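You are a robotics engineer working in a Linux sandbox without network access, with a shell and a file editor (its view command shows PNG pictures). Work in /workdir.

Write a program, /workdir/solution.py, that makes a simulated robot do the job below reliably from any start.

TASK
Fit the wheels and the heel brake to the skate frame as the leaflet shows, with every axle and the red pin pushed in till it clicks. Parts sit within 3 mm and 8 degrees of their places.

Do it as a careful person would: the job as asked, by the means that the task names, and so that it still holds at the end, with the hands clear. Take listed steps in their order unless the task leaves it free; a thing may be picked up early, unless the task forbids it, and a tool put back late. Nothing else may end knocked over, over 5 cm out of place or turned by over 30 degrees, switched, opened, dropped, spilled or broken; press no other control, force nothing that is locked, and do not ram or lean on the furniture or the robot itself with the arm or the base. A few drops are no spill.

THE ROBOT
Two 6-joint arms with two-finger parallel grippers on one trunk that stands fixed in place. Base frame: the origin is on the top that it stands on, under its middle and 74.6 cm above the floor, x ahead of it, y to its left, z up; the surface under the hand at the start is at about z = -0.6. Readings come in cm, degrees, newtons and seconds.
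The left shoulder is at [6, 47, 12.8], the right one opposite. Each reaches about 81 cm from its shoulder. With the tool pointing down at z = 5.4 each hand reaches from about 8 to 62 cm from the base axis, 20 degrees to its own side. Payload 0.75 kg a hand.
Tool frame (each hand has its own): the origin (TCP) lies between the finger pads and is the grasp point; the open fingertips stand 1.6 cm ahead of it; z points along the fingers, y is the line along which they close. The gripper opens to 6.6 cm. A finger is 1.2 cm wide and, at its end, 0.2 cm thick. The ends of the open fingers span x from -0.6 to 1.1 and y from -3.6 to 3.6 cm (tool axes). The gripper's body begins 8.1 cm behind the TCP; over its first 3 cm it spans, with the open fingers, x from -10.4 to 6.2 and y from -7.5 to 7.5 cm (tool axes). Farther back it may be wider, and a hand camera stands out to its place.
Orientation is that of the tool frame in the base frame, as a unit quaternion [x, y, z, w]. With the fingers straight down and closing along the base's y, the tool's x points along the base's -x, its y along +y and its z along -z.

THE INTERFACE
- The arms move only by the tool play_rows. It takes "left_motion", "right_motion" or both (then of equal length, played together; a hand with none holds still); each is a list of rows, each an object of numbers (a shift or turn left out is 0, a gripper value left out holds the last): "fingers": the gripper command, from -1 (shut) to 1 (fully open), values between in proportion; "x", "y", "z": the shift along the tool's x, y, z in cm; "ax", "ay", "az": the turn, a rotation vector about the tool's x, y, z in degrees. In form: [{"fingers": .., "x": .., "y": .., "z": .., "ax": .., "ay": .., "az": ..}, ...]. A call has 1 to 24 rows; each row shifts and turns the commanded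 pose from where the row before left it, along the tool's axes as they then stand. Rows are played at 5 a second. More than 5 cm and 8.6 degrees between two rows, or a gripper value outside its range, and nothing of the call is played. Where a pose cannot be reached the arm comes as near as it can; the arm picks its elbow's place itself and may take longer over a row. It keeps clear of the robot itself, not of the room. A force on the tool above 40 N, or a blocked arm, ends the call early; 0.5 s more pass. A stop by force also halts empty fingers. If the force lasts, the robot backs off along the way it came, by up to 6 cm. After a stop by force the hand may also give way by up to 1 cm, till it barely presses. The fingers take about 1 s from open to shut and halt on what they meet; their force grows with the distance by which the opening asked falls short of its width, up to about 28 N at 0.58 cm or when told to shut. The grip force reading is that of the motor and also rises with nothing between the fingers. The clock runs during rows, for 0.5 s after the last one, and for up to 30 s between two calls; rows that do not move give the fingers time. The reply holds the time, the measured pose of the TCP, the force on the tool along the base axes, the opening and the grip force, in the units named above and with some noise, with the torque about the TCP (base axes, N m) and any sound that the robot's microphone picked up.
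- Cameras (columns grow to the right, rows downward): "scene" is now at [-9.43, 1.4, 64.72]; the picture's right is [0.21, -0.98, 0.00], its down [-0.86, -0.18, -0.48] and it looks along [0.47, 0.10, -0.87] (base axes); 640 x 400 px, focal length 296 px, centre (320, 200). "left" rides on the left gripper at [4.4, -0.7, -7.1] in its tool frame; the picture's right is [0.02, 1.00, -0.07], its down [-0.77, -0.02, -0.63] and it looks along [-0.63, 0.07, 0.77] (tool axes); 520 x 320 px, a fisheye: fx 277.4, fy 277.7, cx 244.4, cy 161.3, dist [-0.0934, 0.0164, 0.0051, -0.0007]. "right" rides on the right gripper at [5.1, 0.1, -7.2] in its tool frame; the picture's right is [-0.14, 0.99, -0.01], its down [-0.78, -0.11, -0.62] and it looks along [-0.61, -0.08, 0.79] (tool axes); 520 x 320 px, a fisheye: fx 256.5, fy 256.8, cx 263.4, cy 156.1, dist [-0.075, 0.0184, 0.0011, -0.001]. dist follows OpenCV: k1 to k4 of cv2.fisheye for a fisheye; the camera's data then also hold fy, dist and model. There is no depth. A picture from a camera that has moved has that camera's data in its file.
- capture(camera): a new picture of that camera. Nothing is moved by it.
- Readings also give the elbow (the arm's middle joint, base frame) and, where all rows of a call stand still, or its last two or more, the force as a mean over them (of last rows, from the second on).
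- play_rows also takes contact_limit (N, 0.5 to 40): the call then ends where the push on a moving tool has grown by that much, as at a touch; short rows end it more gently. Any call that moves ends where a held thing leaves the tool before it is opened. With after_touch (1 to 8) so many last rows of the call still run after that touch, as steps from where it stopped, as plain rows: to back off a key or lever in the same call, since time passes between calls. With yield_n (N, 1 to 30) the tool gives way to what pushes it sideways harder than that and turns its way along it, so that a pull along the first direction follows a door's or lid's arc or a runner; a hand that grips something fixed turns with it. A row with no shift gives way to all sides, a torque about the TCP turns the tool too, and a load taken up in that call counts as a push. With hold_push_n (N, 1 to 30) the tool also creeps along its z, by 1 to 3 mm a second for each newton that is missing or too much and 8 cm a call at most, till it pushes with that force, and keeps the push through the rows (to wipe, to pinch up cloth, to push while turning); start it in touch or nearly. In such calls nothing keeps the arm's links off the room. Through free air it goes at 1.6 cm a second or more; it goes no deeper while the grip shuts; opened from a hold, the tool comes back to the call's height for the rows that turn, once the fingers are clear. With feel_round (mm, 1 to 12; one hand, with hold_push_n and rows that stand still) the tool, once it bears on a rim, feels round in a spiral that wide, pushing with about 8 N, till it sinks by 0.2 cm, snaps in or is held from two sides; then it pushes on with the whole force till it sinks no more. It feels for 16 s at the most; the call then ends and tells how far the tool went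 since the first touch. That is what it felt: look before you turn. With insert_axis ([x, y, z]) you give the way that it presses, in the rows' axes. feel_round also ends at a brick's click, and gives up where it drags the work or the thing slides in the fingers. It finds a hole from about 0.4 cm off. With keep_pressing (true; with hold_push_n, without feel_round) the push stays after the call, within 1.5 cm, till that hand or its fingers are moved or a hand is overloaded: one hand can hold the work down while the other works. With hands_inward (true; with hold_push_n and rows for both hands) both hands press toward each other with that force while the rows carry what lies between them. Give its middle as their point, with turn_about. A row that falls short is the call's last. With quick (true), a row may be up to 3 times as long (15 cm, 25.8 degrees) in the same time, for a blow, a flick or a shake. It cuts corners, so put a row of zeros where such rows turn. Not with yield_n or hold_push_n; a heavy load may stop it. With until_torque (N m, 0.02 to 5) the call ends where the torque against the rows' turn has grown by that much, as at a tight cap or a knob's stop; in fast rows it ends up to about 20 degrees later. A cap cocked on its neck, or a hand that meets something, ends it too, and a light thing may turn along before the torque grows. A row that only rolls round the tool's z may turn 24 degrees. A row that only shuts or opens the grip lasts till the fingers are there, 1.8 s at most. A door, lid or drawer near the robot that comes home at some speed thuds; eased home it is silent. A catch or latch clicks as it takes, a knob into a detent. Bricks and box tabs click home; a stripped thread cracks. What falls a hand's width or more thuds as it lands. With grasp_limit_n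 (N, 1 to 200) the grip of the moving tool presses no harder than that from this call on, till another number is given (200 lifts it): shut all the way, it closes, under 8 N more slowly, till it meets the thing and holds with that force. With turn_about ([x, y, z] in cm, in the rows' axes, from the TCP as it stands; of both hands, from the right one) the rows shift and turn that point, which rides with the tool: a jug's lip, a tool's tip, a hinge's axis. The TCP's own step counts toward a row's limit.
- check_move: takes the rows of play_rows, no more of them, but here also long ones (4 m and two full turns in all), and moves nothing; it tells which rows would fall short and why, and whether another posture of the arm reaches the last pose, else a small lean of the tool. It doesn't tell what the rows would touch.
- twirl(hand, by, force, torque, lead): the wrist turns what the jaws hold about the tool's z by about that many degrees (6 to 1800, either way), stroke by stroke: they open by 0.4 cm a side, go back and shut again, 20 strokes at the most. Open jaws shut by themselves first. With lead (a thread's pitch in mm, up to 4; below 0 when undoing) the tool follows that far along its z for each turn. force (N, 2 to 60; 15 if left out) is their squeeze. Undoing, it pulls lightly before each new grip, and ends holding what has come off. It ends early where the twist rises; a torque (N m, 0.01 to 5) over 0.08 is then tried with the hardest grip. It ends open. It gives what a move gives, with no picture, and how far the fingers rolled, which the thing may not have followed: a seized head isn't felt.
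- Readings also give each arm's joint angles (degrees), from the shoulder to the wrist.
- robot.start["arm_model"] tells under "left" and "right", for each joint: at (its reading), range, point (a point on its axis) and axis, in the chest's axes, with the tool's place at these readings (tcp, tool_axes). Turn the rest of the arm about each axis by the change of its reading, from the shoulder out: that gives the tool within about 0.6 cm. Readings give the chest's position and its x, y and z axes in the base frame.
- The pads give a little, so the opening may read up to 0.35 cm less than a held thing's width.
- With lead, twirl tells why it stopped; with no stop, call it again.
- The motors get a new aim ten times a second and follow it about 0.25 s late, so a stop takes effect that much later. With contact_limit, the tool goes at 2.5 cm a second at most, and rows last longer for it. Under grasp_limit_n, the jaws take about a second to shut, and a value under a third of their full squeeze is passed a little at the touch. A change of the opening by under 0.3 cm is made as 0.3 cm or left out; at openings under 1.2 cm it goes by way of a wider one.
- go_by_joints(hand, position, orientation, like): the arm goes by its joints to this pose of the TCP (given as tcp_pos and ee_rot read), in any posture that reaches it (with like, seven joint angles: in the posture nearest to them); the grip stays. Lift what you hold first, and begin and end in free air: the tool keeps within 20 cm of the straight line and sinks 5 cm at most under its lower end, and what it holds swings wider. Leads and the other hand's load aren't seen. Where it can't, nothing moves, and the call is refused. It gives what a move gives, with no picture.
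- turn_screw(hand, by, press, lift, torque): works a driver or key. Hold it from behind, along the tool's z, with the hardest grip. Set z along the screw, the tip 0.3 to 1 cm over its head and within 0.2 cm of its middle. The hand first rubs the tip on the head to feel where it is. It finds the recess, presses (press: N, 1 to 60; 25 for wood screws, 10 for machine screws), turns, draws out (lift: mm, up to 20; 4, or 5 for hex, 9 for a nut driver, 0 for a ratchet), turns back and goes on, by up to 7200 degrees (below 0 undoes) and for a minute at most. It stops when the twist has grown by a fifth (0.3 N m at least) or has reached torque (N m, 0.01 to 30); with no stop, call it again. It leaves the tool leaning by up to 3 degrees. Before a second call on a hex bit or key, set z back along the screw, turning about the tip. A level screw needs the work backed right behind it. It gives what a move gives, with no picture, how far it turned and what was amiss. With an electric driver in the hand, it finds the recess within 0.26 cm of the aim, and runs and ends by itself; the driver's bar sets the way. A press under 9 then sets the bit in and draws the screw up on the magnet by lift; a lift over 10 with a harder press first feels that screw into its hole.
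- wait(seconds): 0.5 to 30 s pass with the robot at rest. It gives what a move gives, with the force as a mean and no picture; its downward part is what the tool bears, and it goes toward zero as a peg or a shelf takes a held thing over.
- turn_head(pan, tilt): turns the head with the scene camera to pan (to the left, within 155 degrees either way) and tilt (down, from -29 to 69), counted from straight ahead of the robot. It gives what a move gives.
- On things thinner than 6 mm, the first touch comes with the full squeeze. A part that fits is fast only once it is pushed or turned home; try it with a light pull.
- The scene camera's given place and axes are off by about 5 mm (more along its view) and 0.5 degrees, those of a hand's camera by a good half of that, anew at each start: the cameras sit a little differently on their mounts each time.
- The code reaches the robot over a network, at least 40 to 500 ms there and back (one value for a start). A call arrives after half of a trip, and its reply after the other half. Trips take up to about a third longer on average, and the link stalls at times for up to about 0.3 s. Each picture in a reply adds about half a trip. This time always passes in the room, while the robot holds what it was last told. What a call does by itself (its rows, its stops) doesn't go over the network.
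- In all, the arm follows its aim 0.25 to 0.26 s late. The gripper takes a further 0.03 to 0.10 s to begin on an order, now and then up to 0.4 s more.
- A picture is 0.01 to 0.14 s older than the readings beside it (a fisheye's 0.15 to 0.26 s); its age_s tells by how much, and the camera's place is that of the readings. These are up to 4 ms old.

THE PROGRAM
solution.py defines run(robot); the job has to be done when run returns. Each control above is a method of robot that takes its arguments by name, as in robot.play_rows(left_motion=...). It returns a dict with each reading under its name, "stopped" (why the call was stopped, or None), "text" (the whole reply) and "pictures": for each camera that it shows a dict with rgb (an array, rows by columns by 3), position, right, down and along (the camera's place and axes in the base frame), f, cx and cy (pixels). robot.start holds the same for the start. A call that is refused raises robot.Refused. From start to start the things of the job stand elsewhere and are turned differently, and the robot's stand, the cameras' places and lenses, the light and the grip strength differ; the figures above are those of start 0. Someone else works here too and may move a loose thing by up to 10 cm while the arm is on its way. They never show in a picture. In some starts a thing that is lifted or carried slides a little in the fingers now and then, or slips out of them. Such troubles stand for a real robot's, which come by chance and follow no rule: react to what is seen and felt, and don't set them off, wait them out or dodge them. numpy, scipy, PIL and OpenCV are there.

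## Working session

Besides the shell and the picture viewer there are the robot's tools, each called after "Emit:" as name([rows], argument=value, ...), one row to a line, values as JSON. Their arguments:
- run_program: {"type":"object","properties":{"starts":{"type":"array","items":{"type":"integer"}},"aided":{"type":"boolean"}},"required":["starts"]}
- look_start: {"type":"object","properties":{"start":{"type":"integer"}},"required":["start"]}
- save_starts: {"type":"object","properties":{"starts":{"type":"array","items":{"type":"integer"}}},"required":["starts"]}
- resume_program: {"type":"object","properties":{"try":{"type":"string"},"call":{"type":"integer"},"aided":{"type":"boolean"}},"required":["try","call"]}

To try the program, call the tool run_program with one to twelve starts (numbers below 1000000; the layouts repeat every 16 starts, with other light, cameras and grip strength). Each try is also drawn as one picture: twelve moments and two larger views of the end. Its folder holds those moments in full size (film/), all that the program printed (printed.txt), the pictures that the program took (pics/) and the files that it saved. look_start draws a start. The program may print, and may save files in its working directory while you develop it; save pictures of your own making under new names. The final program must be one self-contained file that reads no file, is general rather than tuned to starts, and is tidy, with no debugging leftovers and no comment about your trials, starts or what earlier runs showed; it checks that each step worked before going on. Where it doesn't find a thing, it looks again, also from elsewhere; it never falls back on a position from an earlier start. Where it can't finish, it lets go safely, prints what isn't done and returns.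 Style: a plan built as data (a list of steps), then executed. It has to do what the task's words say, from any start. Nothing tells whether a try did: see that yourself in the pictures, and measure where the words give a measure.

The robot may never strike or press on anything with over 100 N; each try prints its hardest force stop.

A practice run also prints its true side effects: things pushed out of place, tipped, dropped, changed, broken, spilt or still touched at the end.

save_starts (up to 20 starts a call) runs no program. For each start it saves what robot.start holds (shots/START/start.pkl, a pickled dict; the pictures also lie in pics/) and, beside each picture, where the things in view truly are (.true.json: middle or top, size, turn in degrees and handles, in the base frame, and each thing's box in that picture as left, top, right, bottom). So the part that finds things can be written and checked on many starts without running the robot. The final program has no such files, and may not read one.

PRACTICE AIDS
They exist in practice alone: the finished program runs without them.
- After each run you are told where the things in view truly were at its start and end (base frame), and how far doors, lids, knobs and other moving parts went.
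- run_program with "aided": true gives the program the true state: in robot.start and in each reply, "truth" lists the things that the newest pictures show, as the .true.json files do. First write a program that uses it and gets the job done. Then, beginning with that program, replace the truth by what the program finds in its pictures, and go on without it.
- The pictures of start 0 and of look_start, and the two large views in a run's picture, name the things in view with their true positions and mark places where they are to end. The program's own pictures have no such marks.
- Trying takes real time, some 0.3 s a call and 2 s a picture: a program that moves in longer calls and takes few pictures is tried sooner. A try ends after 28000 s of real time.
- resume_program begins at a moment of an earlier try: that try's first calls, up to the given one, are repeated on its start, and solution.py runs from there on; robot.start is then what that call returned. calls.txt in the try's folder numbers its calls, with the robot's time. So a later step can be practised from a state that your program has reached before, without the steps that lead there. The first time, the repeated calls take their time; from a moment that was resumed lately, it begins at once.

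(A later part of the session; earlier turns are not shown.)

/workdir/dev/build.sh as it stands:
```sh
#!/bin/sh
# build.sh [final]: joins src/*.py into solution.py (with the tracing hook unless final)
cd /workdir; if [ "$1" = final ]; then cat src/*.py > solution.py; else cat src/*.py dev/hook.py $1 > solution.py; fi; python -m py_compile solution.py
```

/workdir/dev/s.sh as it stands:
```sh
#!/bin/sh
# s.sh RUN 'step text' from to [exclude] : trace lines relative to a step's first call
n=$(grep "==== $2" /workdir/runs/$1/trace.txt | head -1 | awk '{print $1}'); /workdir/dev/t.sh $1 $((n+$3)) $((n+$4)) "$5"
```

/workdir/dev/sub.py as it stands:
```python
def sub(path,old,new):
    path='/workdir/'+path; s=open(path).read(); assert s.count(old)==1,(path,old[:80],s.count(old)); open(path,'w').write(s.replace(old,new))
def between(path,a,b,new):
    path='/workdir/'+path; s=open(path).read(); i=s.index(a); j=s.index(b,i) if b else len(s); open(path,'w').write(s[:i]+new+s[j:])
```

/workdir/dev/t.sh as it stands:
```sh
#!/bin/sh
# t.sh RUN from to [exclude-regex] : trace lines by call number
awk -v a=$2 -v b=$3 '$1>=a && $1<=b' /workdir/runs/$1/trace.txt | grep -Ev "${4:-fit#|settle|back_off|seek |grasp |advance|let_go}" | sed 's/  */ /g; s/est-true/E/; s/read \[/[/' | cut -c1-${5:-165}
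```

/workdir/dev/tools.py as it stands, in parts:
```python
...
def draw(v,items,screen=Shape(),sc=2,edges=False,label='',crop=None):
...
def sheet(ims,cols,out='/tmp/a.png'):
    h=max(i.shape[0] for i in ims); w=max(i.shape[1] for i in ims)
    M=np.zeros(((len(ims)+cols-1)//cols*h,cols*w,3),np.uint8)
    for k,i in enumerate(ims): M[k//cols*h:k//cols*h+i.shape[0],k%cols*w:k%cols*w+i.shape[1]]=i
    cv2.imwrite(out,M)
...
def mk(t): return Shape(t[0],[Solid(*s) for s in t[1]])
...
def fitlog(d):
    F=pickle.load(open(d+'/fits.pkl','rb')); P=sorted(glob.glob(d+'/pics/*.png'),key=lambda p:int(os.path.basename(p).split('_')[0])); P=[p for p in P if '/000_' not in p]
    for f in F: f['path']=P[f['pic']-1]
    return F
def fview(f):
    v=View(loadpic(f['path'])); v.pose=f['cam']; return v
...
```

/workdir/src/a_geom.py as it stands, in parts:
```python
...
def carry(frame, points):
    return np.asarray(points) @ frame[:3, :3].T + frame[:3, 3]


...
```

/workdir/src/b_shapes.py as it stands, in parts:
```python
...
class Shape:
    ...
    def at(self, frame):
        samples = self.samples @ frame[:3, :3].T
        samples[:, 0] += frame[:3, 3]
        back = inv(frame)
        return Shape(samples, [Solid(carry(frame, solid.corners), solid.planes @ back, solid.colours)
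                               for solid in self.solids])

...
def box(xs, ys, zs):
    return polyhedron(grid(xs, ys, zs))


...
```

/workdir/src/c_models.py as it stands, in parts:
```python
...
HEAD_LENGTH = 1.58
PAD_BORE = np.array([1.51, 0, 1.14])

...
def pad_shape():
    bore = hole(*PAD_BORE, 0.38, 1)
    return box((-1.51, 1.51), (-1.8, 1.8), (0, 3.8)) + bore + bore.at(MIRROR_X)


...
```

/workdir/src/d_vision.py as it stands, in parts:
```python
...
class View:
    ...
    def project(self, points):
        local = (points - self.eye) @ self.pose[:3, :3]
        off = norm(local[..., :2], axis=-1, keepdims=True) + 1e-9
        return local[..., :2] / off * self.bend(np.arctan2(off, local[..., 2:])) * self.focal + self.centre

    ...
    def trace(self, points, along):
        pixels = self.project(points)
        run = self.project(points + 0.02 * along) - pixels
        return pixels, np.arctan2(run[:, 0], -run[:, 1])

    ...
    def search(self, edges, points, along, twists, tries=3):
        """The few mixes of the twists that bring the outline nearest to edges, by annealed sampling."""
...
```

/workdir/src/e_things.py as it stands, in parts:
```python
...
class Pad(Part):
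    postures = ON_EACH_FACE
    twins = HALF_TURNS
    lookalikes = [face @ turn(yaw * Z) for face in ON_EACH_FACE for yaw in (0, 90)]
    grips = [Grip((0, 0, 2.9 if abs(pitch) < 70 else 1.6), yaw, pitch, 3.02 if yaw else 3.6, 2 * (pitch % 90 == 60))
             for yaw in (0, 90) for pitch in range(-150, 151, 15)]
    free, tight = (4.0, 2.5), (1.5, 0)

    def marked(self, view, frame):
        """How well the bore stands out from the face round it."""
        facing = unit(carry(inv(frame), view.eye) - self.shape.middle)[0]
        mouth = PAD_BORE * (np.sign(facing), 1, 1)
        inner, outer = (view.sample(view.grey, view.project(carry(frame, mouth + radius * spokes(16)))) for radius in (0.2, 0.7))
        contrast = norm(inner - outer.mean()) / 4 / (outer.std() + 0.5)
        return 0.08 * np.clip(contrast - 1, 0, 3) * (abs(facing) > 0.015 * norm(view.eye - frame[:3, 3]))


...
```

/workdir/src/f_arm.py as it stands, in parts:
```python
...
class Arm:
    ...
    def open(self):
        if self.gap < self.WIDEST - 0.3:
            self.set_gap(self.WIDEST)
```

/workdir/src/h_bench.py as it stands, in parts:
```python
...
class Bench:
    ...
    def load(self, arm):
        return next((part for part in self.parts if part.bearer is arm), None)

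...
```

```bash
cd /workdir && cat dev/tools.py | head -60; python - <<'E'
import pickle
for r in ('022_start1','025_start13','025_start6','025_start15','025_start12'):
    import glob,json
    fs=sorted(glob.glob(f'/workdir/runs/{r}/pics/*true.json'))
    print(r,len(fs))
    if fs:
        T=json.load(open(fs[-1])); T=T if isinstance(T,list) else T.get('things',T)
        for t in T:
            if t['name'] in('brake pad','brake holder','black axle','red pin'): print('  ',t['name'],t['centre'],t['foot_top_z'])
E
```

```text
import json,pickle,glob,sys,os,time
for f in sorted(glob.glob('/workdir/src/*.py')): exec(compile(open(f).read(),f,'exec'))
np.set_printoptions(precision=2,suppress=True,linewidth=170)
def loadpic(path):
    j=json.load(open(path[:-4]+'.json')); j['rgb']=cv2.imread(path)[...,::-1]; return j
def draw(v,items,screen=Shape(),sc=2,edges=False,label='',crop=None):
    im=cv2.resize((255*(v.rgb[...,::-1]/255)**.75).astype(np.uint8),None,fx=sc,fy=sc,interpolation=cv2.INTER_CUBIC)
    if edges:
        for p in (v.matt_edges.pixels+.5)*sc: im[min(int(p[1]),im.shape[0]-1),min(int(p[0]),im.shape[1]-1)]=(255,255,0)
    for s in items:
        P,A=v.outline(s,screen)
        if not len(P): continue
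        _,miss,tr=v.matt_edges.match(*v.trace(P,A))
        for p,m,t in zip((v.project(P)+.5)*sc,miss,tr):
            cv2.circle(im,(int(p[0]),int(p[1])),1 if sc>=2 else 0,(0,255,0) if abs(m)<1.2 and t>.3 else (0,0,255),-1)
    if crop is not None:
        c,w,h=crop; im=cv2.getRectSubPix(im,(int(w*sc),int(h*sc)),tuple(float(round(x*sc))+.5 for x in c))
    if v.fisheye is not None: im=np.ascontiguousarray(im[::-1,::-1])
    cv2.putText(im,label,(4,14),0,.5,(0,255,255),1)
    return im
def sheet(ims,cols,out='/tmp/a.png'):
    h=max(i.shape[0] for i in ims); w=max(i.shape[1] for i in ims)
    M=np.zeros(((len(ims)+cols-1)//cols*h,cols*w,3),np.uint8)
    for k,i in enumerate(ims): M[k//cols*h:k//cols*h+i.shape[0],k%cols*w:k%cols*w+i.shape[1]]=i
    cv2.imwrite(out,M)
def measure(build,par,obs,fixed=(),its=6,sig=.3,tols=None):
    """bundle adjustment of a shape's dimensions. obs: list of [view, pose, twists, screen]"""
    names=[k for k in par if k not in fixed]; par=dict(par); p0=dict(par); mixes=[np.zeros(len(o[2])) for o in obs]
    for it in range(its):
        tol=(tols or [2,1.5,1.2,1,.8,.8,.8,.8,.8,.8])[it]
        S=build(**par); tree=cKDTree(S.samples[:,0]); D=[]
        key=lambda s:np.c_[s.samples[:,0],.3*s.samples[:,1]]
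        for k in names:
            S2=build(**{**par,k:par[k]+.004}); d,i=cKDTree(key(S2)).query(key(S)); dd=(S2.samples[i,0]-S.samples[:,0])
            t=S.samples[:,2]; n=S.samples[:,1]; dd-=t*(dd*t).sum(1)[:,None]; c=~t.any(1); dd[c]=n[c]*(dd[c]*n[c]).sum(1)[:,None]
            dd/=.004; dd[norm(dd,axis=1)>4]=0; D.append(dd)
        D=np.array(D); Hs=np.eye(len(names))/sig**2; g=np.array([p0[k]-par[k] for k in names])/sig**2; keep=[]; sh=[]
        for o,mix in zip(obs,mixes):
            v,T,tw,scr=o[:4]; P,A=v.outline(S.at(T),scr,2.0); i=tree.query(carry(inv(T),P))[1]
            ac,miss,tr=v.edges.match(*v.trace(P,A)); w=.3*tr/(1+(miss/tol/1.5)**2)**2; sh.append((np.minimum(1.5*tr,1)*np.exp(-.5*(miss/1.1)**2)).mean())
            Jp=((v.project(P+.01*D[:,i]@T[:3,:3].T)-v.project(P))/.01*ac).sum(2); Jx=(v.flow(P,tw)*ac).sum(2)
            Hx=inv((Jx*w)@Jx.T+np.eye(len(tw))); B=(Jp*w)@Jx.T; gx=(Jx*w)@miss-mix
            Hs+=(Jp*w)@Jp.T-B@Hx@B.T; g+=(Jp*w)@miss-B@Hx@gx; keep.append((Hx,B,gx,P.mean(0)))
        d=np.linalg.solve(Hs,g)
        for k,x in zip(names,d): par[k]+=x
        for o,mix,(Hx,B,gx,m) in zip(obs,mixes,keep):
            dx=Hx@(gx-B.T@d); mix+=dx; s,w=np.split(dx@o[2],2); o[1]=shift(s+np.cross(w,m))@turn(np.degrees(w),m)@o[1]
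    sd=dict(zip(names,np.sqrt(np.diag(inv(Hs)))))
    print('share',np.mean(sh).round(3)); print(', '.join('%s=%.3f'%(k,par[k])+('(%.2f)'%sd[k] if sd.get(k,0)>.015 else '') for k in par))
    return par
def rpose(r,h): return pose(Rotation.from_quat(r[h+'_ee_rot']).as_matrix(),r[h+'_tcp_pos'])
def shots(path):
    L=pickle.load(open(path,'rb')); last=None
    for i,e in enumerate(L):
        if 'left_tcp_pos' in e[2]: last=e[2]
        for h,p in e[2]['pictures'].items(): yield i,h,p,last
def cview(o):
    v=View(o['pic']); v.pose=o['cam']; return v
def truth(s):
    return json.load(open(f'/workdir/shots/{s}/pics/000_scene.true.json'))['things']
022_start1 0
025_start13 0
025_start6 0
025_start15 0
025_start12 0
```

```bash
cd /workdir && cat > /tmp/q.py <<'E'
exec(open('/workdir/dev/tools.py').read())
import re
ims=[]
for r in ('022_start1','025_start13','025_start6','025_start15','025_start12','024_start9'):
    L=fitlog('/workdir/runs/'+r)
    lines=open(f'/workdir/runs/{r}/trace.txt').read().split('\n')
    i=[k for k,l in enumerate(lines) if '==== red pin' in l][0]
    n=int(re.search(r'fit#(\d+)',lines[i-2]).group(1)); print(r,lines[i-2].strip(),lines[i-1].strip())
    f=L[n]; v=fview(f); sh=mk(f['shape'])
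    ims.append(draw(v,[sh.at(f['pose'])],mk(f['screen']),2.5,crop=(v.project(carry(f['pose'],sh.middle)),170,170),label=r))
sheet(ims,3)
E
python /tmp/q.py; tail -5 runs/025_start13/printed.txt; ls runs/025_start13/pics | tail -3; cat runs/025_start13/pics/$(ls runs/025_start13/pics | grep json | tail -1) | head -c 600
```

```text
022_start1 474    fit#291 refit share 0.77 seen 71 mix 0.7 col 0.88 474   inspect: at 0.04 -0.02 -0.12 0.27 -0.20 -0.16 est-true -0.06 -0.01 -0.08 yaw -0.2 tilt 90/89
025_start13 546    fit#353 refit share 0.68 seen 67 mix 0.5 col 0.89 546   inspect: at 0.04 -0.02 0.01 0.61 0.30 -0.49 est-true 0.63 -0.21 -0.19 yaw 0.1 tilt 90/90
025_start6 486    fit#289 refit share 0.86 seen 87 mix 0.2 col 0.89 486   inspect: at 0.01 -0.01 0.01 -0.23 0.05 0.37 est-true 0.15 0.33 -0.23 yaw -0.3 tilt 90/90
025_start15 470    fit#298 refit share 0.71 seen 74 mix 0.8 col 0.90 470   inspect: at 0.08 -0.01 -0.13 0.10 0.17 0.04 est-true -0.33 -0.02 -0.24 yaw -0.2 tilt 90/90
025_start12 450    fit#290 refit share 0.90 seen 90 mix 0.4 col 0.89 450   inspect: at 0.03 0.04 -0.05 -0.09 0.46 -0.06 est-true -0.26 0.13 -0.09 yaw -0.7 tilt 90/90
024_start9 470    fit#323 refit share 0.85 seen 86 mix 0.3 col 0.88 470   inspect: at 0.04 -0.01 -0.04 -0.18 -0.14 -0.34 est-true 0.29 0.38 -0.30 yaw 0.7 tilt 90/89
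brake pad into the holder: the brake pad doesn't go in; trying again
brake pad into the holder: the brake pad doesn't go in; trying again
brake pad into the holder: the brake pad is not where it was; trying again
Done: brake pad into the holder
Done: red pin through the holder and the pad
645_right.png
663_right.json
663_right.png
{"position": [19.07, -7.99, 11.61], "right": [0.1417, 0.9863, -0.0838], "down": [0.5039, 0.001, 0.8637], "along": [0.8521, -0.1646, -0.4969], "f": 262.5, "cx": 263.1, "cy": 158.4, "fy": 262.7, "dist": [-0.0581, 0.0098, 0.0008, 0.0002], "model": "fisheye", "age_s": 0.247}
```

View /tmp/a.png

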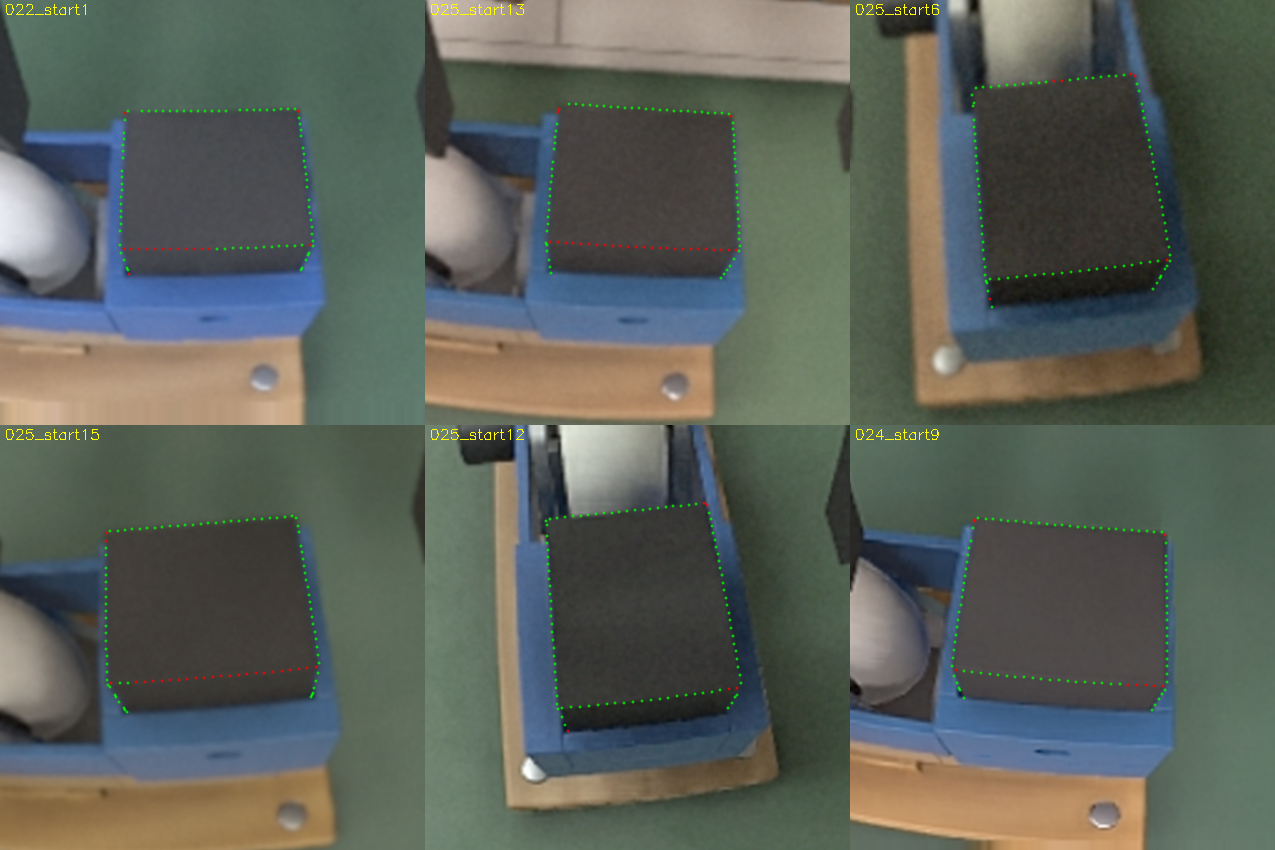

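```bash
cd /workdir && python - <<'E'
exec(open('dev/sub.py').read())
sub('src/c_models.py','PAD_BORE = np.array([1.51, 0, 1.14])','PAD_BORE = np.array([1.48, 0, 1.14])')
sub('src/c_models.py','box((-1.51, 1.51), (-1.8, 1.8), (0, 3.8))','box((-1.48, 1.48), (-1.78, 1.78), (0, 3.8))')
sub('src/e_things.py','2.9 if abs(pitch) < 70','3.05 if abs(pitch) < 70')
sub('src/e_things.py','free, tight = (4.0, 2.5), (1.5, 0)','free, tight = (4.0, 2.6), (1.5, 0.15)')
E
dev/build.sh
```

```text
(no output)
```

Emit:
run_program(starts=[0,2,3,4,5,7,8,10,11], aided=true)

```text
start 0: the program ran to its end; ended at 918 s after 481 calls; force stops 0; side effects: none; picture: runs/026_start0/film.png
truly, at the start (base frame, cm): white wheel middle [38.5, 29.1, 3.6], turned 81.0 degrees; orange wheel middle [31.8, 30.2, 3.8], turned 81.0 degrees; orange wheel middle [40.0, 38.3, 3.8], turned -100.0 degrees; white wheel middle [33.3, 39.4, 3.6], turned 81.0 degrees; brake holder middle [31.6, -16.8, 1.2], turned -91.0 degrees; brake pad middle [42.0, -26.9, 1.3], turned -109.0 degrees; gold axle middle [22.4, -7.1, 1.4], turned -90.0 degrees; gold axle middle [22.4, -11.1, 1.4], turned -90.0 degrees; gold axle middle [22.4, -15.1, 1.4], turned -90.0 degrees; black axle middle [22.8, -19.1, 1.4], turned -90.0 degrees; red pin middle [22.8, -23.1, 1.3], turned -90.0 degrees; axle rest middle [22.2, -15.1, 0.4], turned -90.0 degrees; wheel rack middle [35.9, 34.3, 0.7], turned -99.0 degrees; skate leaflet middle [61.5, 5.3, 12.7], turned -75.0 degrees
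truly, at the end (base frame, cm): white wheel middle [29.5, -2.1, 6.0], turned 99.0 degrees; orange wheel middle [28.2, 5.7, 6.0], turned 99.0 degrees; orange wheel middle [26.9, 13.4, 6.0], turned -80.0 degrees; white wheel middle [25.6, 21.1, 6.0], turned 99.0 degrees; brake holder middle [30.1, -5.8, 5.8], turned -80.0 degrees; brake pad middle [30.6, -8.5, 7.5], turned -80.0 degrees; gold axle middle [24.9, 20.9, 6.0], turned -81.0 degrees; gold axle middle [26.2, 13.2, 6.0], turned -81.0 degrees; gold axle middle [27.5, 5.5, 6.0], turned -81.0 degrees; black axle middle [28.7, -2.2, 6.0], turned -81.0 degrees; red pin middle [29.9, -8.6, 6.7], turned -80.0 degrees; wheel rack middle [35.7, 34.4, 0.7], turned -99.0 degrees; axle rest middle [22.1, -15.6, 0.4], turned -90.0 degrees
Done: white wheel into place 4
Done: orange wheel into place 3
Done: orange wheel into place 2
Done: white wheel into place 1
Done: gold axle through wheel 1
Done: gold axle through wheel 2
Done: gold axle through wheel 3
Done: brake holder onto the heel
Done: black axle through the holder and wheel 4
Done: brake pad into the holder
Done: red pin through the holder and the pad

start 2: the program ran to its end; ended at 973 s after 479 calls; force stops 0; side effects: none; picture: runs/026_start2/film.png
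truly, at the start (base frame, cm): white wheel middle [47.8, 18.5, 3.7], turned 58.0 degrees; orange wheel middle [42.2, 22.2, 3.9], turned -122.0 degrees; orange wheel middle [52.7, 26.2, 3.9], turned 58.0 degrees; white wheel middle [47.0, 29.9, 3.7], turned 58.0 degrees; brake holder middle [29.2, -24.9, 1.4], turned -138.0 degrees; brake pad middle [27.5, -36.7, 1.4], turned -106.0 degrees; gold axle middle [12.6, -7.9, 1.5], turned -108.0 degrees; gold axle middle [11.4, -11.7, 1.5], turned -108.0 degrees; gold axle middle [10.1, -15.5, 1.5], turned -108.0 degrees; black axle middle [9.2, -19.4, 1.5], turned -108.0 degrees; red pin middle [8.0, -23.2, 1.4], turned -108.0 degrees; skate leaflet middle [51.8, -11.7, 12.8], turned -114.0 degrees; wheel rack middle [47.4, 24.2, 0.8], turned -122.0 degrees; axle rest middle [9.9, -15.4, 0.6], turned -108.0 degrees
truly, at the end (base frame, cm): white wheel middle [34.1, 13.6, 6.1], turned 77.0 degrees; orange wheel middle [32.4, 5.9, 6.1], turned -103.0 degrees; orange wheel middle [30.6, -1.6, 6.1], turned -103.0 degrees; white wheel middle [28.9, -9.3, 6.1], turned -103.0 degrees; brake holder middle [28.0, -13.0, 6.0], turned -102.0 degrees; brake pad middle [27.4, -15.7, 7.6], turned -102.0 degrees; gold axle middle [33.4, 13.7, 6.1], turned -103.0 degrees; gold axle middle [31.6, 6.1, 6.1], turned -103.0 degrees; gold axle middle [29.9, -1.5, 6.1], turned -103.0 degrees; black axle middle [28.2, -9.1, 6.1], turned -103.0 degrees; red pin middle [26.8, -15.5, 6.8], turned -102.0 degrees; axle rest middle [9.9, -15.8, 0.6], turned -108.0 degrees; wheel rack middle [46.9, 24.5, 0.8], turned -122.0 degrees
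Done: white wheel into place 4
Done: orange wheel into place 3
Done: orange wheel into place 2
Done: white wheel into place 1
Done: gold axle through wheel 1
Done: gold axle through wheel 2
Done: gold axle through wheel 3
Done: brake holder onto the heel
Done: black axle through the holder and wheel 4
brake pad into the holder: the brake pad is not where it was; trying again
Done: brake pad into the holder
Done: red pin through the holder and the pad

start 3: the program ran to its end; ended at 918 s after 520 calls; force stops 0; side effects: none; picture: runs/026_start3/film.png
truly, at the start (base frame, cm): white wheel middle [26.7, 52.8, 4.2], turned 119.0 degrees; orange wheel middle [20.8, 49.4, 4.4], turned 119.0 degrees; orange wheel middle [22.3, 60.8, 4.4], turned 119.0 degrees; white wheel middle [16.3, 57.6, 4.2], turned 119.0 degrees; brake holder middle [35.8, -9.1, 1.8], turned -78.0 degrees; brake pad middle [46.9, -2.2, 1.9], turned -63.0 degrees; gold axle middle [19.8, -20.2, 2.0], turned -96.0 degrees; gold axle middle [20.6, -8.3, 2.0], turned -96.0 degrees; gold axle middle [19.8, -16.2, 2.0], turned -96.0 degrees; black axle middle [20.2, -12.2, 2.0], turned -96.0 degrees; red pin middle [19.4, -24.2, 1.9], turned -96.0 degrees; skate leaflet middle [44.1, 23.7, 13.3], turned -85.0 degrees; axle rest middle [19.6, -16.2, 1.0], turned -96.0 degrees; wheel rack middle [21.5, 55.2, 1.3], turned -61.0 degrees
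truly, at the end (base frame, cm): white wheel middle [30.2, 9.8, 6.6], turned 102.0 degrees; orange wheel middle [27.0, 25.1, 6.6], turned 102.0 degrees; orange wheel middle [28.6, 17.5, 6.6], turned -78.0 degrees; white wheel middle [25.4, 32.8, 6.6], turned -78.0 degrees; brake holder middle [30.9, 6.1, 6.4], turned -79.0 degrees; brake pad middle [31.5, 3.4, 8.1], turned -79.0 degrees; gold axle middle [27.9, 17.3, 6.6], turned -78.0 degrees; gold axle middle [24.7, 32.6, 6.6], turned -78.0 degrees; gold axle middle [26.3, 25.0, 6.6], turned -78.0 degrees; black axle middle [29.4, 9.7, 6.5], turned -78.0 degrees; red pin middle [30.6, 3.3, 7.3], turned -80.0 degrees; wheel rack middle [21.3, 55.1, 1.3], turned -61.0 degrees; skate leaflet middle [44.1, 23.7, 13.3], turned -85.0 degrees; axle rest middle [19.5, -16.6, 1.0], turned -96.0 degrees
Done: white wheel into place 4
Done: orange wheel into place 3
Done: orange wheel into place 2
Done: white wheel into place 1
Done: gold axle through wheel 1
Done: gold axle through wheel 2
Done: gold axle through wheel 3
Done: brake holder onto the heel
Done: black axle through the holder and wheel 4
Done: brake pad into the holder
Done: red pin through the holder and the pad

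start 4: the program ran to its end; ended at 1015 s after 483 calls; force stops 0; side effects: none; picture: runs/026_start4/film.png
truly, at the start (base frame, cm): white wheel middle [28.0, 27.2, 4.1], turned 103.0 degrees; orange wheel middle [21.4, 25.6, 4.3], turned 103.0 degrees; orange wheel middle [26.0, 36.1, 4.3], turned 103.0 degrees; white wheel middle [19.3, 34.9, 4.1], turned -77.0 degrees; brake holder middle [35.5, -24.4, 1.8], turned -114.0 degrees; brake pad middle [51.7, -30.7, 1.8], turned -94.0 degrees; gold axle middle [23.6, -24.6, 1.9], turned -73.0 degrees; gold axle middle [24.7, -28.5, 1.9], turned -73.0 degrees; gold axle middle [25.9, -32.3, 1.9], turned -73.0 degrees; black axle middle [27.4, -36.0, 1.9], turned -73.0 degrees; red pin middle [28.5, -39.9, 1.8], turned -73.0 degrees; skate leaflet middle [58.2, -0.1, 13.2], turned -92.0 degrees; axle rest middle [25.6, -32.4, 1.0], turned -73.0 degrees; wheel rack middle [23.7, 31.0, 1.2], turned -77.0 degrees
truly, at the end (base frame, cm): white wheel middle [32.3, -8.6, 6.5], turned 100.0 degrees; orange wheel middle [30.9, -0.9, 6.5], turned 100.0 degrees; orange wheel middle [29.5, 6.8, 6.5], turned 100.0 degrees; white wheel middle [28.2, 14.5, 6.5], turned -80.0 degrees; brake holder middle [32.9, -12.4, 6.3], turned -79.0 degrees; brake pad middle [33.4, -15.0, 8.0], turned -79.0 degrees; gold axle middle [27.4, 14.4, 6.5], turned -80.0 degrees; gold axle middle [28.8, 6.7, 6.5], turned -80.0 degrees; gold axle middle [30.2, -1.0, 6.5], turned -80.0 degrees; black axle middle [31.5, -8.7, 6.5], turned -80.0 degrees; red pin middle [32.7, -15.2, 7.2], turned -79.0 degrees; axle rest middle [25.6, -32.3, 1.0], turned -73.0 degrees; wheel rack middle [23.5, 31.0, 1.2], turned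 -77.0 degrees
Done: white wheel into place 4
Done: orange wheel into place 3
Done: orange wheel into place 2
Done: white wheel into place 1
Done: gold axle through wheel 1
Done: gold axle through wheel 2
Done: gold axle through wheel 3
Done: brake holder onto the heel
Done: black axle through the holder and wheel 4
Done: brake pad into the holder
Done: red pin through the holder and the pad

start 5: the program ran to its end; ended at 1086 s after 532 calls; force stops 0; side effects: none; picture: runs/026_start5/film.png
truly, at the start (base frame, cm): white wheel middle [32.1, 37.5, 3.3], turned 46.0 degrees; orange wheel middle [27.1, 42.1, 3.5], turned 47.0 degrees; orange wheel middle [38.3, 44.2, 3.5], turned 47.0 degrees; white wheel middle [33.4, 48.9, 3.3], turned 47.0 degrees; brake holder middle [29.1, -26.1, 1.0], turned -88.0 degrees; brake pad middle [31.4, -17.0, 1.0], turned -91.0 degrees; gold axle middle [14.1, -13.9, 1.1], turned -76.0 degrees; gold axle middle [15.1, -17.8, 1.1], turned -76.0 degrees; gold axle middle [17.3, -25.5, 1.1], turned -76.0 degrees; black axle middle [16.0, -21.7, 1.1], turned -75.0 degrees; red pin middle [18.3, -29.4, 1.0], turned -76.0 degrees; axle rest middle [15.8, -21.8, 0.2], turned -76.0 degrees; skate leaflet middle [62.1, 1.3, 12.4], turned -112.0 degrees; wheel rack middle [32.8, 43.2, 0.4], turned -133.0 degrees
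truly, at the end (base frame, cm): white wheel middle [36.0, 21.5, 5.7], turned -98.0 degrees; orange wheel middle [34.9, 13.8, 5.7], turned -98.0 degrees; orange wheel middle [33.8, 6.0, 5.7], turned -98.0 degrees; white wheel middle [32.7, -1.7, 5.7], turned -98.0 degrees; brake holder middle [32.1, -5.5, 5.5], turned -98.0 degrees; brake pad middle [31.8, -8.2, 7.2], turned -98.0 degrees; gold axle middle [35.2, 21.6, 5.7], turned -98.0 degrees; gold axle middle [34.1, 13.9, 5.7], turned -98.0 degrees; gold axle middle [33.0, 6.1, 5.7], turned -98.0 degrees; black axle middle [31.9, -1.6, 5.7], turned -98.0 degrees; red pin middle [31.1, -8.1, 6.4], turned -97.0 degrees; wheel rack middle [32.5, 43.3, 0.4], turned -133.0 degrees; axle rest middle [15.9, -22.4, 0.2], turned -76.0 degrees
Done: white wheel into place 4
Done: orange wheel into place 3
Done: orange wheel into place 2
Done: white wheel into place 1
Done: gold axle through wheel 1
Done: gold axle through wheel 2
Done: gold axle through wheel 3
brake holder onto the heel: the brake holder is not where it was; trying again
Done: brake holder onto the heel
Done: black axle through the holder and wheel 4
Done: brake pad into the holder
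Done: red pin through the holder and the pad

start 7: the program ran to its end; ended at 849 s after 484 calls; force stops 0; side effects: none; picture: runs/026_start7/film.png
truly, at the start (base frame, cm): white wheel middle [51.6, 31.7, 4.1], turned 95.0 degrees; orange wheel middle [44.8, 31.0, 4.3], turned 95.0 degrees; orange wheel middle [50.8, 40.8, 4.3], turned 95.0 degrees; white wheel middle [44.0, 40.3, 4.1], turned 95.0 degrees; brake holder middle [40.8, -13.5, 1.8], turned -130.0 degrees; brake pad middle [36.8, -27.4, 1.8], turned -142.0 degrees; gold axle middle [18.4, -13.8, 1.9], turned -127.0 degrees; gold axle middle [16.0, -17.0, 1.9], turned -127.0 degrees; gold axle middle [13.5, -20.2, 1.9], turned -127.0 degrees; black axle middle [11.4, -23.6, 1.9], turned -127.0 degrees; red pin middle [9.0, -26.8, 1.8], turned -127.0 degrees; axle rest middle [13.4, -20.0, 1.0], turned -127.0 degrees; wheel rack middle [47.8, 36.0, 1.2], turned -85.0 degrees; skate leaflet middle [63.0, 2.9, 13.2], turned -97.0 degrees
truly, at the end (base frame, cm): white wheel middle [33.1, -0.2, 6.5], turned 82.0 degrees; orange wheel middle [34.2, 7.5, 6.5], turned 81.0 degrees; orange wheel middle [35.4, 15.2, 6.5], turned 82.0 degrees; white wheel middle [36.5, 23.0, 6.5], turned 82.0 degrees; brake holder middle [32.5, -4.1, 6.3], turned -98.0 degrees; brake pad middle [32.2, -6.8, 8.0], turned -98.0 degrees; gold axle middle [35.8, 23.0, 6.5], turned -98.0 degrees; gold axle middle [34.6, 15.3, 6.5], turned -98.0 degrees; gold axle middle [33.5, 7.6, 6.5], turned -98.0 degrees; black axle middle [32.4, -0.1, 6.5], turned -98.0 degrees; red pin middle [31.4, -6.6, 7.2], turned -97.0 degrees; wheel rack middle [47.3, 36.0, 1.2], turned -84.0 degrees; axle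 rest middle [13.2, -20.2, 1.0], turned -127.0 degrees
Done: white wheel into place 4
Done: orange wheel into place 3
Done: orange wheel into place 2
Done: white wheel into place 1
Done: gold axle through wheel 1
Done: gold axle through wheel 2
Done: gold axle through wheel 3
Done: brake holder onto the heel
Done: black axle through the holder and wheel 4
Done: brake pad into the holder
Done: red pin through the holder and the pad

start 8: the program ran to its end; ended at 1027 s after 539 calls; force stops 0; side effects: none; picture: runs/026_start8/film.png
truly, at the start (base frame, cm): white wheel middle [41.4, 31.6, 3.2], turned 79.0 degrees; orange wheel middle [34.7, 32.7, 3.5], turned 79.0 degrees; orange wheel middle [43.0, 40.6, 3.5], turned 79.0 degrees; white wheel middle [36.4, 41.9, 3.2], turned 79.0 degrees; brake holder middle [35.3, -29.9, 0.9], turned -106.0 degrees; brake pad middle [55.0, -27.1, 1.0], turned -101.0 degrees; gold axle middle [10.6, -15.2, 1.1], turned -78.0 degrees; gold axle middle [11.5, -19.1, 1.1], turned -78.0 degrees; gold axle middle [12.4, -23.0, 1.1], turned -78.0 degrees; black axle middle [13.6, -26.8, 1.1], turned -78.0 degrees; red pin middle [14.4, -30.7, 1.0], turned -78.0 degrees; axle rest middle [12.1, -23.0, 0.1], turned -78.0 degrees; skate leaflet middle [61.0, 3.2, 12.3], turned -104.0 degrees; wheel rack middle [38.9, 36.8, 0.4], turned -101.0 degrees
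truly, at the end (base frame, cm): white wheel middle [32.3, -8.2, 5.6], turned -93.0 degrees; orange wheel middle [32.7, -0.4, 5.6], turned 87.0 degrees; orange wheel middle [33.1, 7.4, 5.6], turned -93.0 degrees; white wheel middle [33.5, 15.2, 5.6], turned -93.0 degrees; brake holder middle [32.0, -12.0, 5.5], turned -92.0 degrees; brake pad middle [31.9, -14.7, 7.1], turned -93.0 degrees; gold axle middle [32.8, 15.2, 5.7], turned -93.0 degrees; gold axle middle [32.3, 7.5, 5.7], turned -93.0 degrees; gold axle middle [31.9, -0.3, 5.7], turned -93.0 degrees; black axle middle [31.5, -8.1, 5.7], turned -93.0 degrees; red pin middle [31.2, -14.7, 6.3], turned -92.0 degrees; wheel rack middle [38.4, 36.8, 0.4], turned -101.0 degrees; axle rest middle [12.2, -23.5, 0.1], turned -78.0 degrees
white wheel into place 4: stopped in row 6 (left hand): the held thing left the tool; the commanded pose is now the measured one; trying again
Done: white wheel into place 4
Done: orange wheel into place 3
Done: orange wheel into place 2
Done: white wheel into place 1
Done: gold axle through wheel 1
Done: gold axle through wheel 2
Done: gold axle through wheel 3
Done: brake holder onto the heel
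Done: black axle through the holder and wheel 4
Done: brake pad into the holder
Done: red pin through the holder and the pad

start 10: the program ran to its end; ended at 2606 s after 1163 calls; force stops 0; side effects: none; picture: runs/026_start10/film.png
truly, at the start (base frame, cm): white wheel middle [32.9, 31.2, 3.4], turned 115.0 degrees; orange wheel middle [26.8, 28.3, 3.6], turned 115.0 degrees; orange wheel middle [29.1, 39.5, 3.6], turned 115.0 degrees; white wheel middle [22.9, 36.8, 3.4], turned 115.0 degrees; brake holder middle [39.0, -24.6, 1.0], turned -60.0 degrees; brake pad middle [52.1, -29.2, 1.1], turned -92.0 degrees; gold axle middle [23.5, -22.6, 1.2], turned -85.0 degrees; gold axle middle [23.8, -26.5, 1.2], turned -85.0 degrees; gold axle middle [24.2, -30.5, 1.2], turned -85.0 degrees; black axle middle [24.8, -34.5, 1.2], turned -85.0 degrees; red pin middle [25.2, -38.5, 1.1], turned -85.0 degrees; axle rest middle [23.9, -30.6, 0.2], turned -85.0 degrees; wheel rack middle [27.9, 34.0, 0.5], turned -65.0 degrees; skate leaflet middle [62.9, 3.1, 12.4], turned -65.0 degrees
truly, at the end (base frame, cm): white wheel middle [29.0, 12.6, 5.8], turned 101.0 degrees; orange wheel middle [31.8, -2.8, 5.8], turned 100.0 degrees; orange wheel middle [30.4, 4.9, 5.8], turned 101.0 degrees; white wheel middle [33.2, -10.4, 5.8], turned 101.0 degrees; brake holder middle [21.9, -12.1, 1.5], turned -90.0 degrees; brake pad middle [52.1, -29.2, 1.1], turned -92.0 degrees; gold axle middle [28.3, 12.5, 5.8], turned -79.0 degrees; gold axle middle [29.7, 4.8, 5.8], turned -79.0 degrees; gold axle middle [31.1, -2.9, 5.8], turned -79.0 degrees; black axle middle [24.8, -34.9, 1.2], turned -85.0 degrees; red pin middle [25.1, -38.9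, 1.1], turned -85.0 degrees; axle rest middle [23.9, -31.0, 0.2], turned -86.0 degrees; wheel rack middle [27.7, 34.0, 0.5], turned -66.0 degrees
Done: white wheel into place 4
Done: orange wheel into place 3
Done: orange wheel into place 2
Done: white wheel into place 1
Done: gold axle through wheel 1
gold axle through wheel 2: the gold axle hasn't clicked; trying again
Done: gold axle through wheel 2
Done: gold axle through wheel 3
brake holder onto the heel: the brake holder is not where it was; trying again
brake holder onto the heel: stopped in row 6 (right hand): the held thing left the tool; the commanded pose is now the measured one; trying again
brake holder onto the heel: no hand can take the brake holder to its place; trying again
brake holder onto the heel: no hand can take the brake holder to its place; trying again
brake holder onto the heel: no hand can take the brake holder to its place; trying again
brake holder onto the heel: no hand can take the brake holder to its place; trying again
Stopped: no hand can take the brake holder to its place. Not done: brake holder onto the heel; black axle through the holder and wheel 4; brake pad into the holder; red pin through the holder and the pad

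start 11: the program ran to its end; ended at 1035 s after 525 calls; force stops 0; side effects: none; picture: runs/026_start11/film.png
truly, at the start (base frame, cm): white wheel middle [27.3, 44.0, 3.2], turned 101.0 degrees; orange wheel middle [20.7, 42.6, 3.4], turned 101.0 degrees; orange wheel middle [25.6, 53.0, 3.4], turned 101.0 degrees; white wheel middle [18.9, 51.7, 3.2], turned 101.0 degrees; brake holder middle [37.8, -21.2, 0.9], turned -113.0 degrees; brake pad middle [61.2, -12.5, 0.9], turned -109.0 degrees; gold axle middle [16.3, -3.0, 1.0], turned -47.0 degrees; gold axle middle [19.0, -5.9, 1.0], turned -47.0 degrees; gold axle middle [21.7, -8.8, 1.0], turned -47.0 degrees; black axle middle [24.7, -11.5, 1.0], turned -47.0 degrees; red pin middle [27.5, -14.4, 0.9], turned -47.0 degrees; axle rest middle [21.6, -9.0, 0.1], turned -47.0 degrees; skate leaflet middle [52.1, 13.0, 12.3], turned -91.0 degrees; wheel rack middle [23.1, 47.9, 0.3], turned -79.0 degrees
truly, at the end (base frame, cm): white wheel middle [33.8, 4.3, 5.6], turned 94.0 degrees; orange wheel middle [33.2, 12.0, 5.6], turned 94.0 degrees; orange wheel middle [32.6, 19.8, 5.6], turned -85.0 degrees; white wheel middle [32.1, 27.6, 5.6], turned -86.0 degrees; brake holder middle [34.1, 0.4, 5.4], turned -85.0 degrees; brake pad middle [34.3, -2.3, 7.1], turned -85.0 degrees; gold axle middle [31.3, 27.5, 5.6], turned -86.0 degrees; gold axle middle [31.9, 19.8, 5.6], turned -86.0 degrees; gold axle middle [32.5, 12.0, 5.6], turned -86.0 degrees; black axle middle [33.1, 4.2, 5.6], turned -86.0 degrees; red pin middle [33.6, -2.3, 6.3], turned -85.0 degrees; wheel rack middle [25.1, 48.5, 0.3], turned -75.0 degrees
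white wheel into place 4: stopped in row 5 (left hand): the held thing left the tool; the commanded pose is now the measured one; trying again
Done: white wheel into place 4
Done: orange wheel into place 3
Done: orange wheel into place 2
Done: white wheel into place 1
Done: gold axle through wheel 1
Done: gold axle through wheel 2
Done: gold axle through wheel 3
Done: brake holder onto the heel
Done: black axle through the holder and wheel 4
Done: brake pad into the holder
Done: red pin through the holder and the pad
```

```bash
cd /workdir && dev/s.sh 026_start10 'brake holder' 0 140 'settle|back_off|fit#|feel|slide' | cut -c1-170 | head -75
```

```text
 374 inspect: at 0.04 0.02 0.02 0.00 0.40 0.32 E 1.04 0.01 0.18 yaw 0.1 tilt 90/90
 374 carry_out ======== brake holder onto the heel t=759 cpu=56
 374 seek []
 375 travel: right q [ 33 25 81 0 83 -15] at [ 38.3 -26. 12.5]
 376 sightings: #228 brake holder 1.91 at 41.61 -26.79 -0.68 up 0.01 0.00 1.00 E 1.24 -0.12 0.15 yaw 0.4 tilt 90/90
 377 travel: right q [ 36 -7 102 -1 69 3] at [ 31.6 -28.7 21.1]
 378 sightings: #229 brake holder 1.84 at 41.61 -26.82 -0.56 up 0.01 0.00 1.00 E 1.24 -0.15 0.27 yaw 0.3 tilt 90/90
 378 handiest: right [ 41.6 -26.8 -0.6] tilt pick 1 place 1 width 4.6 to [ 35.5 -16.7 3.9] up [0. 0. 1.]
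 378 grasp []
 380 travel: right q [ 29 25 87 1 68 -91] at [ 41.6 -27. 9.4]
 381 TROUBLE the brake holder is not where it was
 383 seek []
 384 travel: right q [ 29 18 91 0 72 -50] at [ 39. -28.8 12.6]
 385 sightings: #231 brake holder 1.88 1.44 at 37.47 -35.12 3.13 up -0.00 0.00 -1.00 E 1.23 -0.18 0.29 yaw 0.2 tilt 90/90
 386 travel: right q [ 13 -21 113 10 75 -28] at [ 28.3 -38.5 21.2]
 387 sightings: #232 brake holder 1.84 0.96 at 37.57 -35.19 -0.59 up 0.00 -0.00 1.00 E 1.30 -0.27 0.23 yaw 0.3 tilt 90/90
 387 handiest: right [ 37.6 -35.2 -0.6] tilt pick 0 place 1 width 4.6 to [ 35.5 -16.7 3.9] up [0. 0. 1.]
 387 grasp []
 389 travel: right q [ 20 13 103 0 64 -102] at [ 37.7 -35.8 9.4]
 390 locate: brake holder 37.48 -35.09 -0.74 E 1.23 -0.16 0.08 yaw 0.2 tilt 90/90
 393 locate: brake holder 37.48 -35.09 -0.77 E 1.23 -0.16 0.06 yaw 0.2 tilt 90/89
 395 locate: brake holder 37.47 -35.11 -0.74 E 1.21 -0.18 0.09 yaw 0.2 tilt 90/89
 396 set_gap: 0.00 -> 4.51 (27 N)
 398 check: at -1.69 -18.40 -0.93 0.25 0.27 21.69 | hand -0.02 0.00 -0.09 0.37 -0.22 0.12 gap 4.51 E 1.21 -0.13 0.03 yaw 0.5 tilt 90/90
 399 !! stopped in row 6 (right hand): the held thing left the tool; the commanded pose is now the measured one
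 399 TROUBLE stopped in row 6 (right hand): the held thing left the tool; the commanded pose is now the measured one
 401 seek []
 402 travel: right q [ 29 6 105 0 69 -16] at [ 32.9 -31.7 12.5]
 404 sightings: #238 brake holder 1.91 at 36.23 -35.67 1.66 up 1.00 0.00 -0.01 E 1.21 -0.10 0.13 yaw 15.8 tilt 180/1
 405 travel: right q [26 -1 92 0 95 2] at [ 30.6 -34.9 23.2]
 406 sightings: #239 brake holder 1.88 1.09 at 36.25 -35.77 1.77 up 1.00 0.00 -0.01 E 1.21 -0.19 0.24 yaw 13.6 tilt 180/1
 406 handiest: none
 406 handiest: right [ 36.2 -35.8 1.8] tilt pick 30 place 30 width 3.7 to [ 24.8 -14.7 1.7] up [1. 0. 0.]
 406 grasp []
 408 travel: right q [ 46 5 115 -33 67 -68] at [ 32.5 -34. 10.9]
 409 locate: brake holder 36.22 -35.68 1.62 E 1.20 -0.10 0.09 yaw 12.9 tilt 180/1
 412 locate: brake holder 36.21 -35.68 1.59 E 1.19 -0.10 0.06 yaw 20.4 tilt 180/1
 414 locate: brake holder 36.19 -35.68 1.57 E 1.17 -0.09 0.07 yaw 40.5 tilt 180/1
 417 set_gap: 0.00 -> 3.64 (27 N)
 419 check: at -2.97 -18.92 1.59 22.81 -87.72 21.19 | hand -0.07 0.01 0.09 -0.21 -0.41 0.19 gap 3.64 E 1.16 -0.10 0.11 yaw 61.1 tilt 180/1
 419 set_down []
 420 travel: right q [ 69 39 72 -11 98 -20] at [ 23.1 -13.1 8.5]
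 421 check: at -10.04 3.73 1.85 -9.06 -89.29 -8.10 | hand -0.07 0.02 0.12 -0.22 -0.52 0.30 gap 3.64 E 0.96 -0.09 0.11 yaw -65.7 tilt 178/0
 423 let_go []
 425 seek []
 426 travel: right q [67 23 85 0 83 17] at [ 20.5 -13.2 12.3]
 428 sightings: #247 brake holder 1.82 at 24.79 -14.55 1.63 up 1.00 -0.00 -0.00 E 1.08 -0.06 0.11 yaw -1.1 tilt 180/0
 429 travel: right q [66 17 71 0 98 2] at [ 21. -13.3 23.4]
 430 sightings: #248 brake holder 1.81 0.99 at 24.84 -14.57 1.73 up 1.00 0.00 -0.00 E 1.12 -0.09 0.22 yaw 23.2 tilt 180/0
 430 handiest: none
 430 handiest: left [ 24.8 -14.6 1.7] tilt pick 30 place 30 width 3.7 to [ 24.8 -14.7 1.7] up [1. 0. 0.]
 430 grasp []
 432 travel: right q [ 1 -19 102 1 95 -1] at [ 26.1 -46. 25.3]
 434 travel: left q [-70 42 65 -13 46 28] at [22.7 -9. 9.3]
 435 locate: brake holder 24.78 -14.47 1.59 E 1.08 0.02 0.08 yaw 36.9 tilt 180/1
 439 locate: brake holder 24.78 -14.50 1.60 E 1.09 -0.00 0.10 yaw 47.4 tilt 180/1
 442 locate: brake holder 24.73 -14.59 1.57 E 1.02 -0.08 0.08 yaw 62.4 tilt 180/1
 445 set_gap: 0.00 -> 3.64 (27 N)
 447 check: at -10.25 4.08 1.23 -8.40 -89.22 -9.76 | hand 0.03 -0.01 -0.06 0.06 0.19 -0.09 gap 3.64 E 1.02 -0.07 0.06 yaw -89.9 tilt 180/1
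 447 set_down []
 448 travel: left q [-72 52 50 -12 50 24] at [ 22.7 -13.5 8. ]
 449 check: at -10.31 3.96 1.18 -8.59 -88.88 -9.05 | hand 0.04 -0.01 -0.07 0.07 0.21 -0.08 gap 3.64 E 0.96 -0.10 0.10 yaw -57.0 tilt 179/1
 452 let_go []
 454 seek []
 455 travel: left q [-75 48 47 0 75 -16] at [20.6 -7.2 11.4]
 457 sightings: #256 brake holder 1.83 at 24.87 -14.64 1.65 up 1.00 0.00 -0.01 E 1.16 0.03 0.13 yaw 16.8 tilt 180/1
 459 travel: left q [ 13 -19 103 -1 95 0] at [25.7 51. 24.9]
 460 travel: right q [66 17 71 -1 98 2] at [ 21.1 -13.4 23.6]
 461 sightings: #257 brake holder 1.79 1.02 at 24.85 -14.73 1.76 up 1.00 0.00 -0.01 E 1.10 -0.06 0.25 yaw 23.1 tilt 180/1
 461 handiest: none
 461 handiest: left [ 24.8 -14.7 1.8] tilt pick 30 place 30 width 3.7 to [ 24.8 -14.7 1.7] up [1. 0. 0.]
 461 grasp []
 463 travel: right q [ 2 -19 102 1 96 -1] at [ 26.2 -46. 25.1]
 465 travel: left q [-71 42 65 -13 46 26] at [22.3 -9.2 9.4]
 466 locate: brake holder 24.80 -14.67 1.59 E 1.08 0.01 0.08 yaw 33.3 tilt 180/1
```

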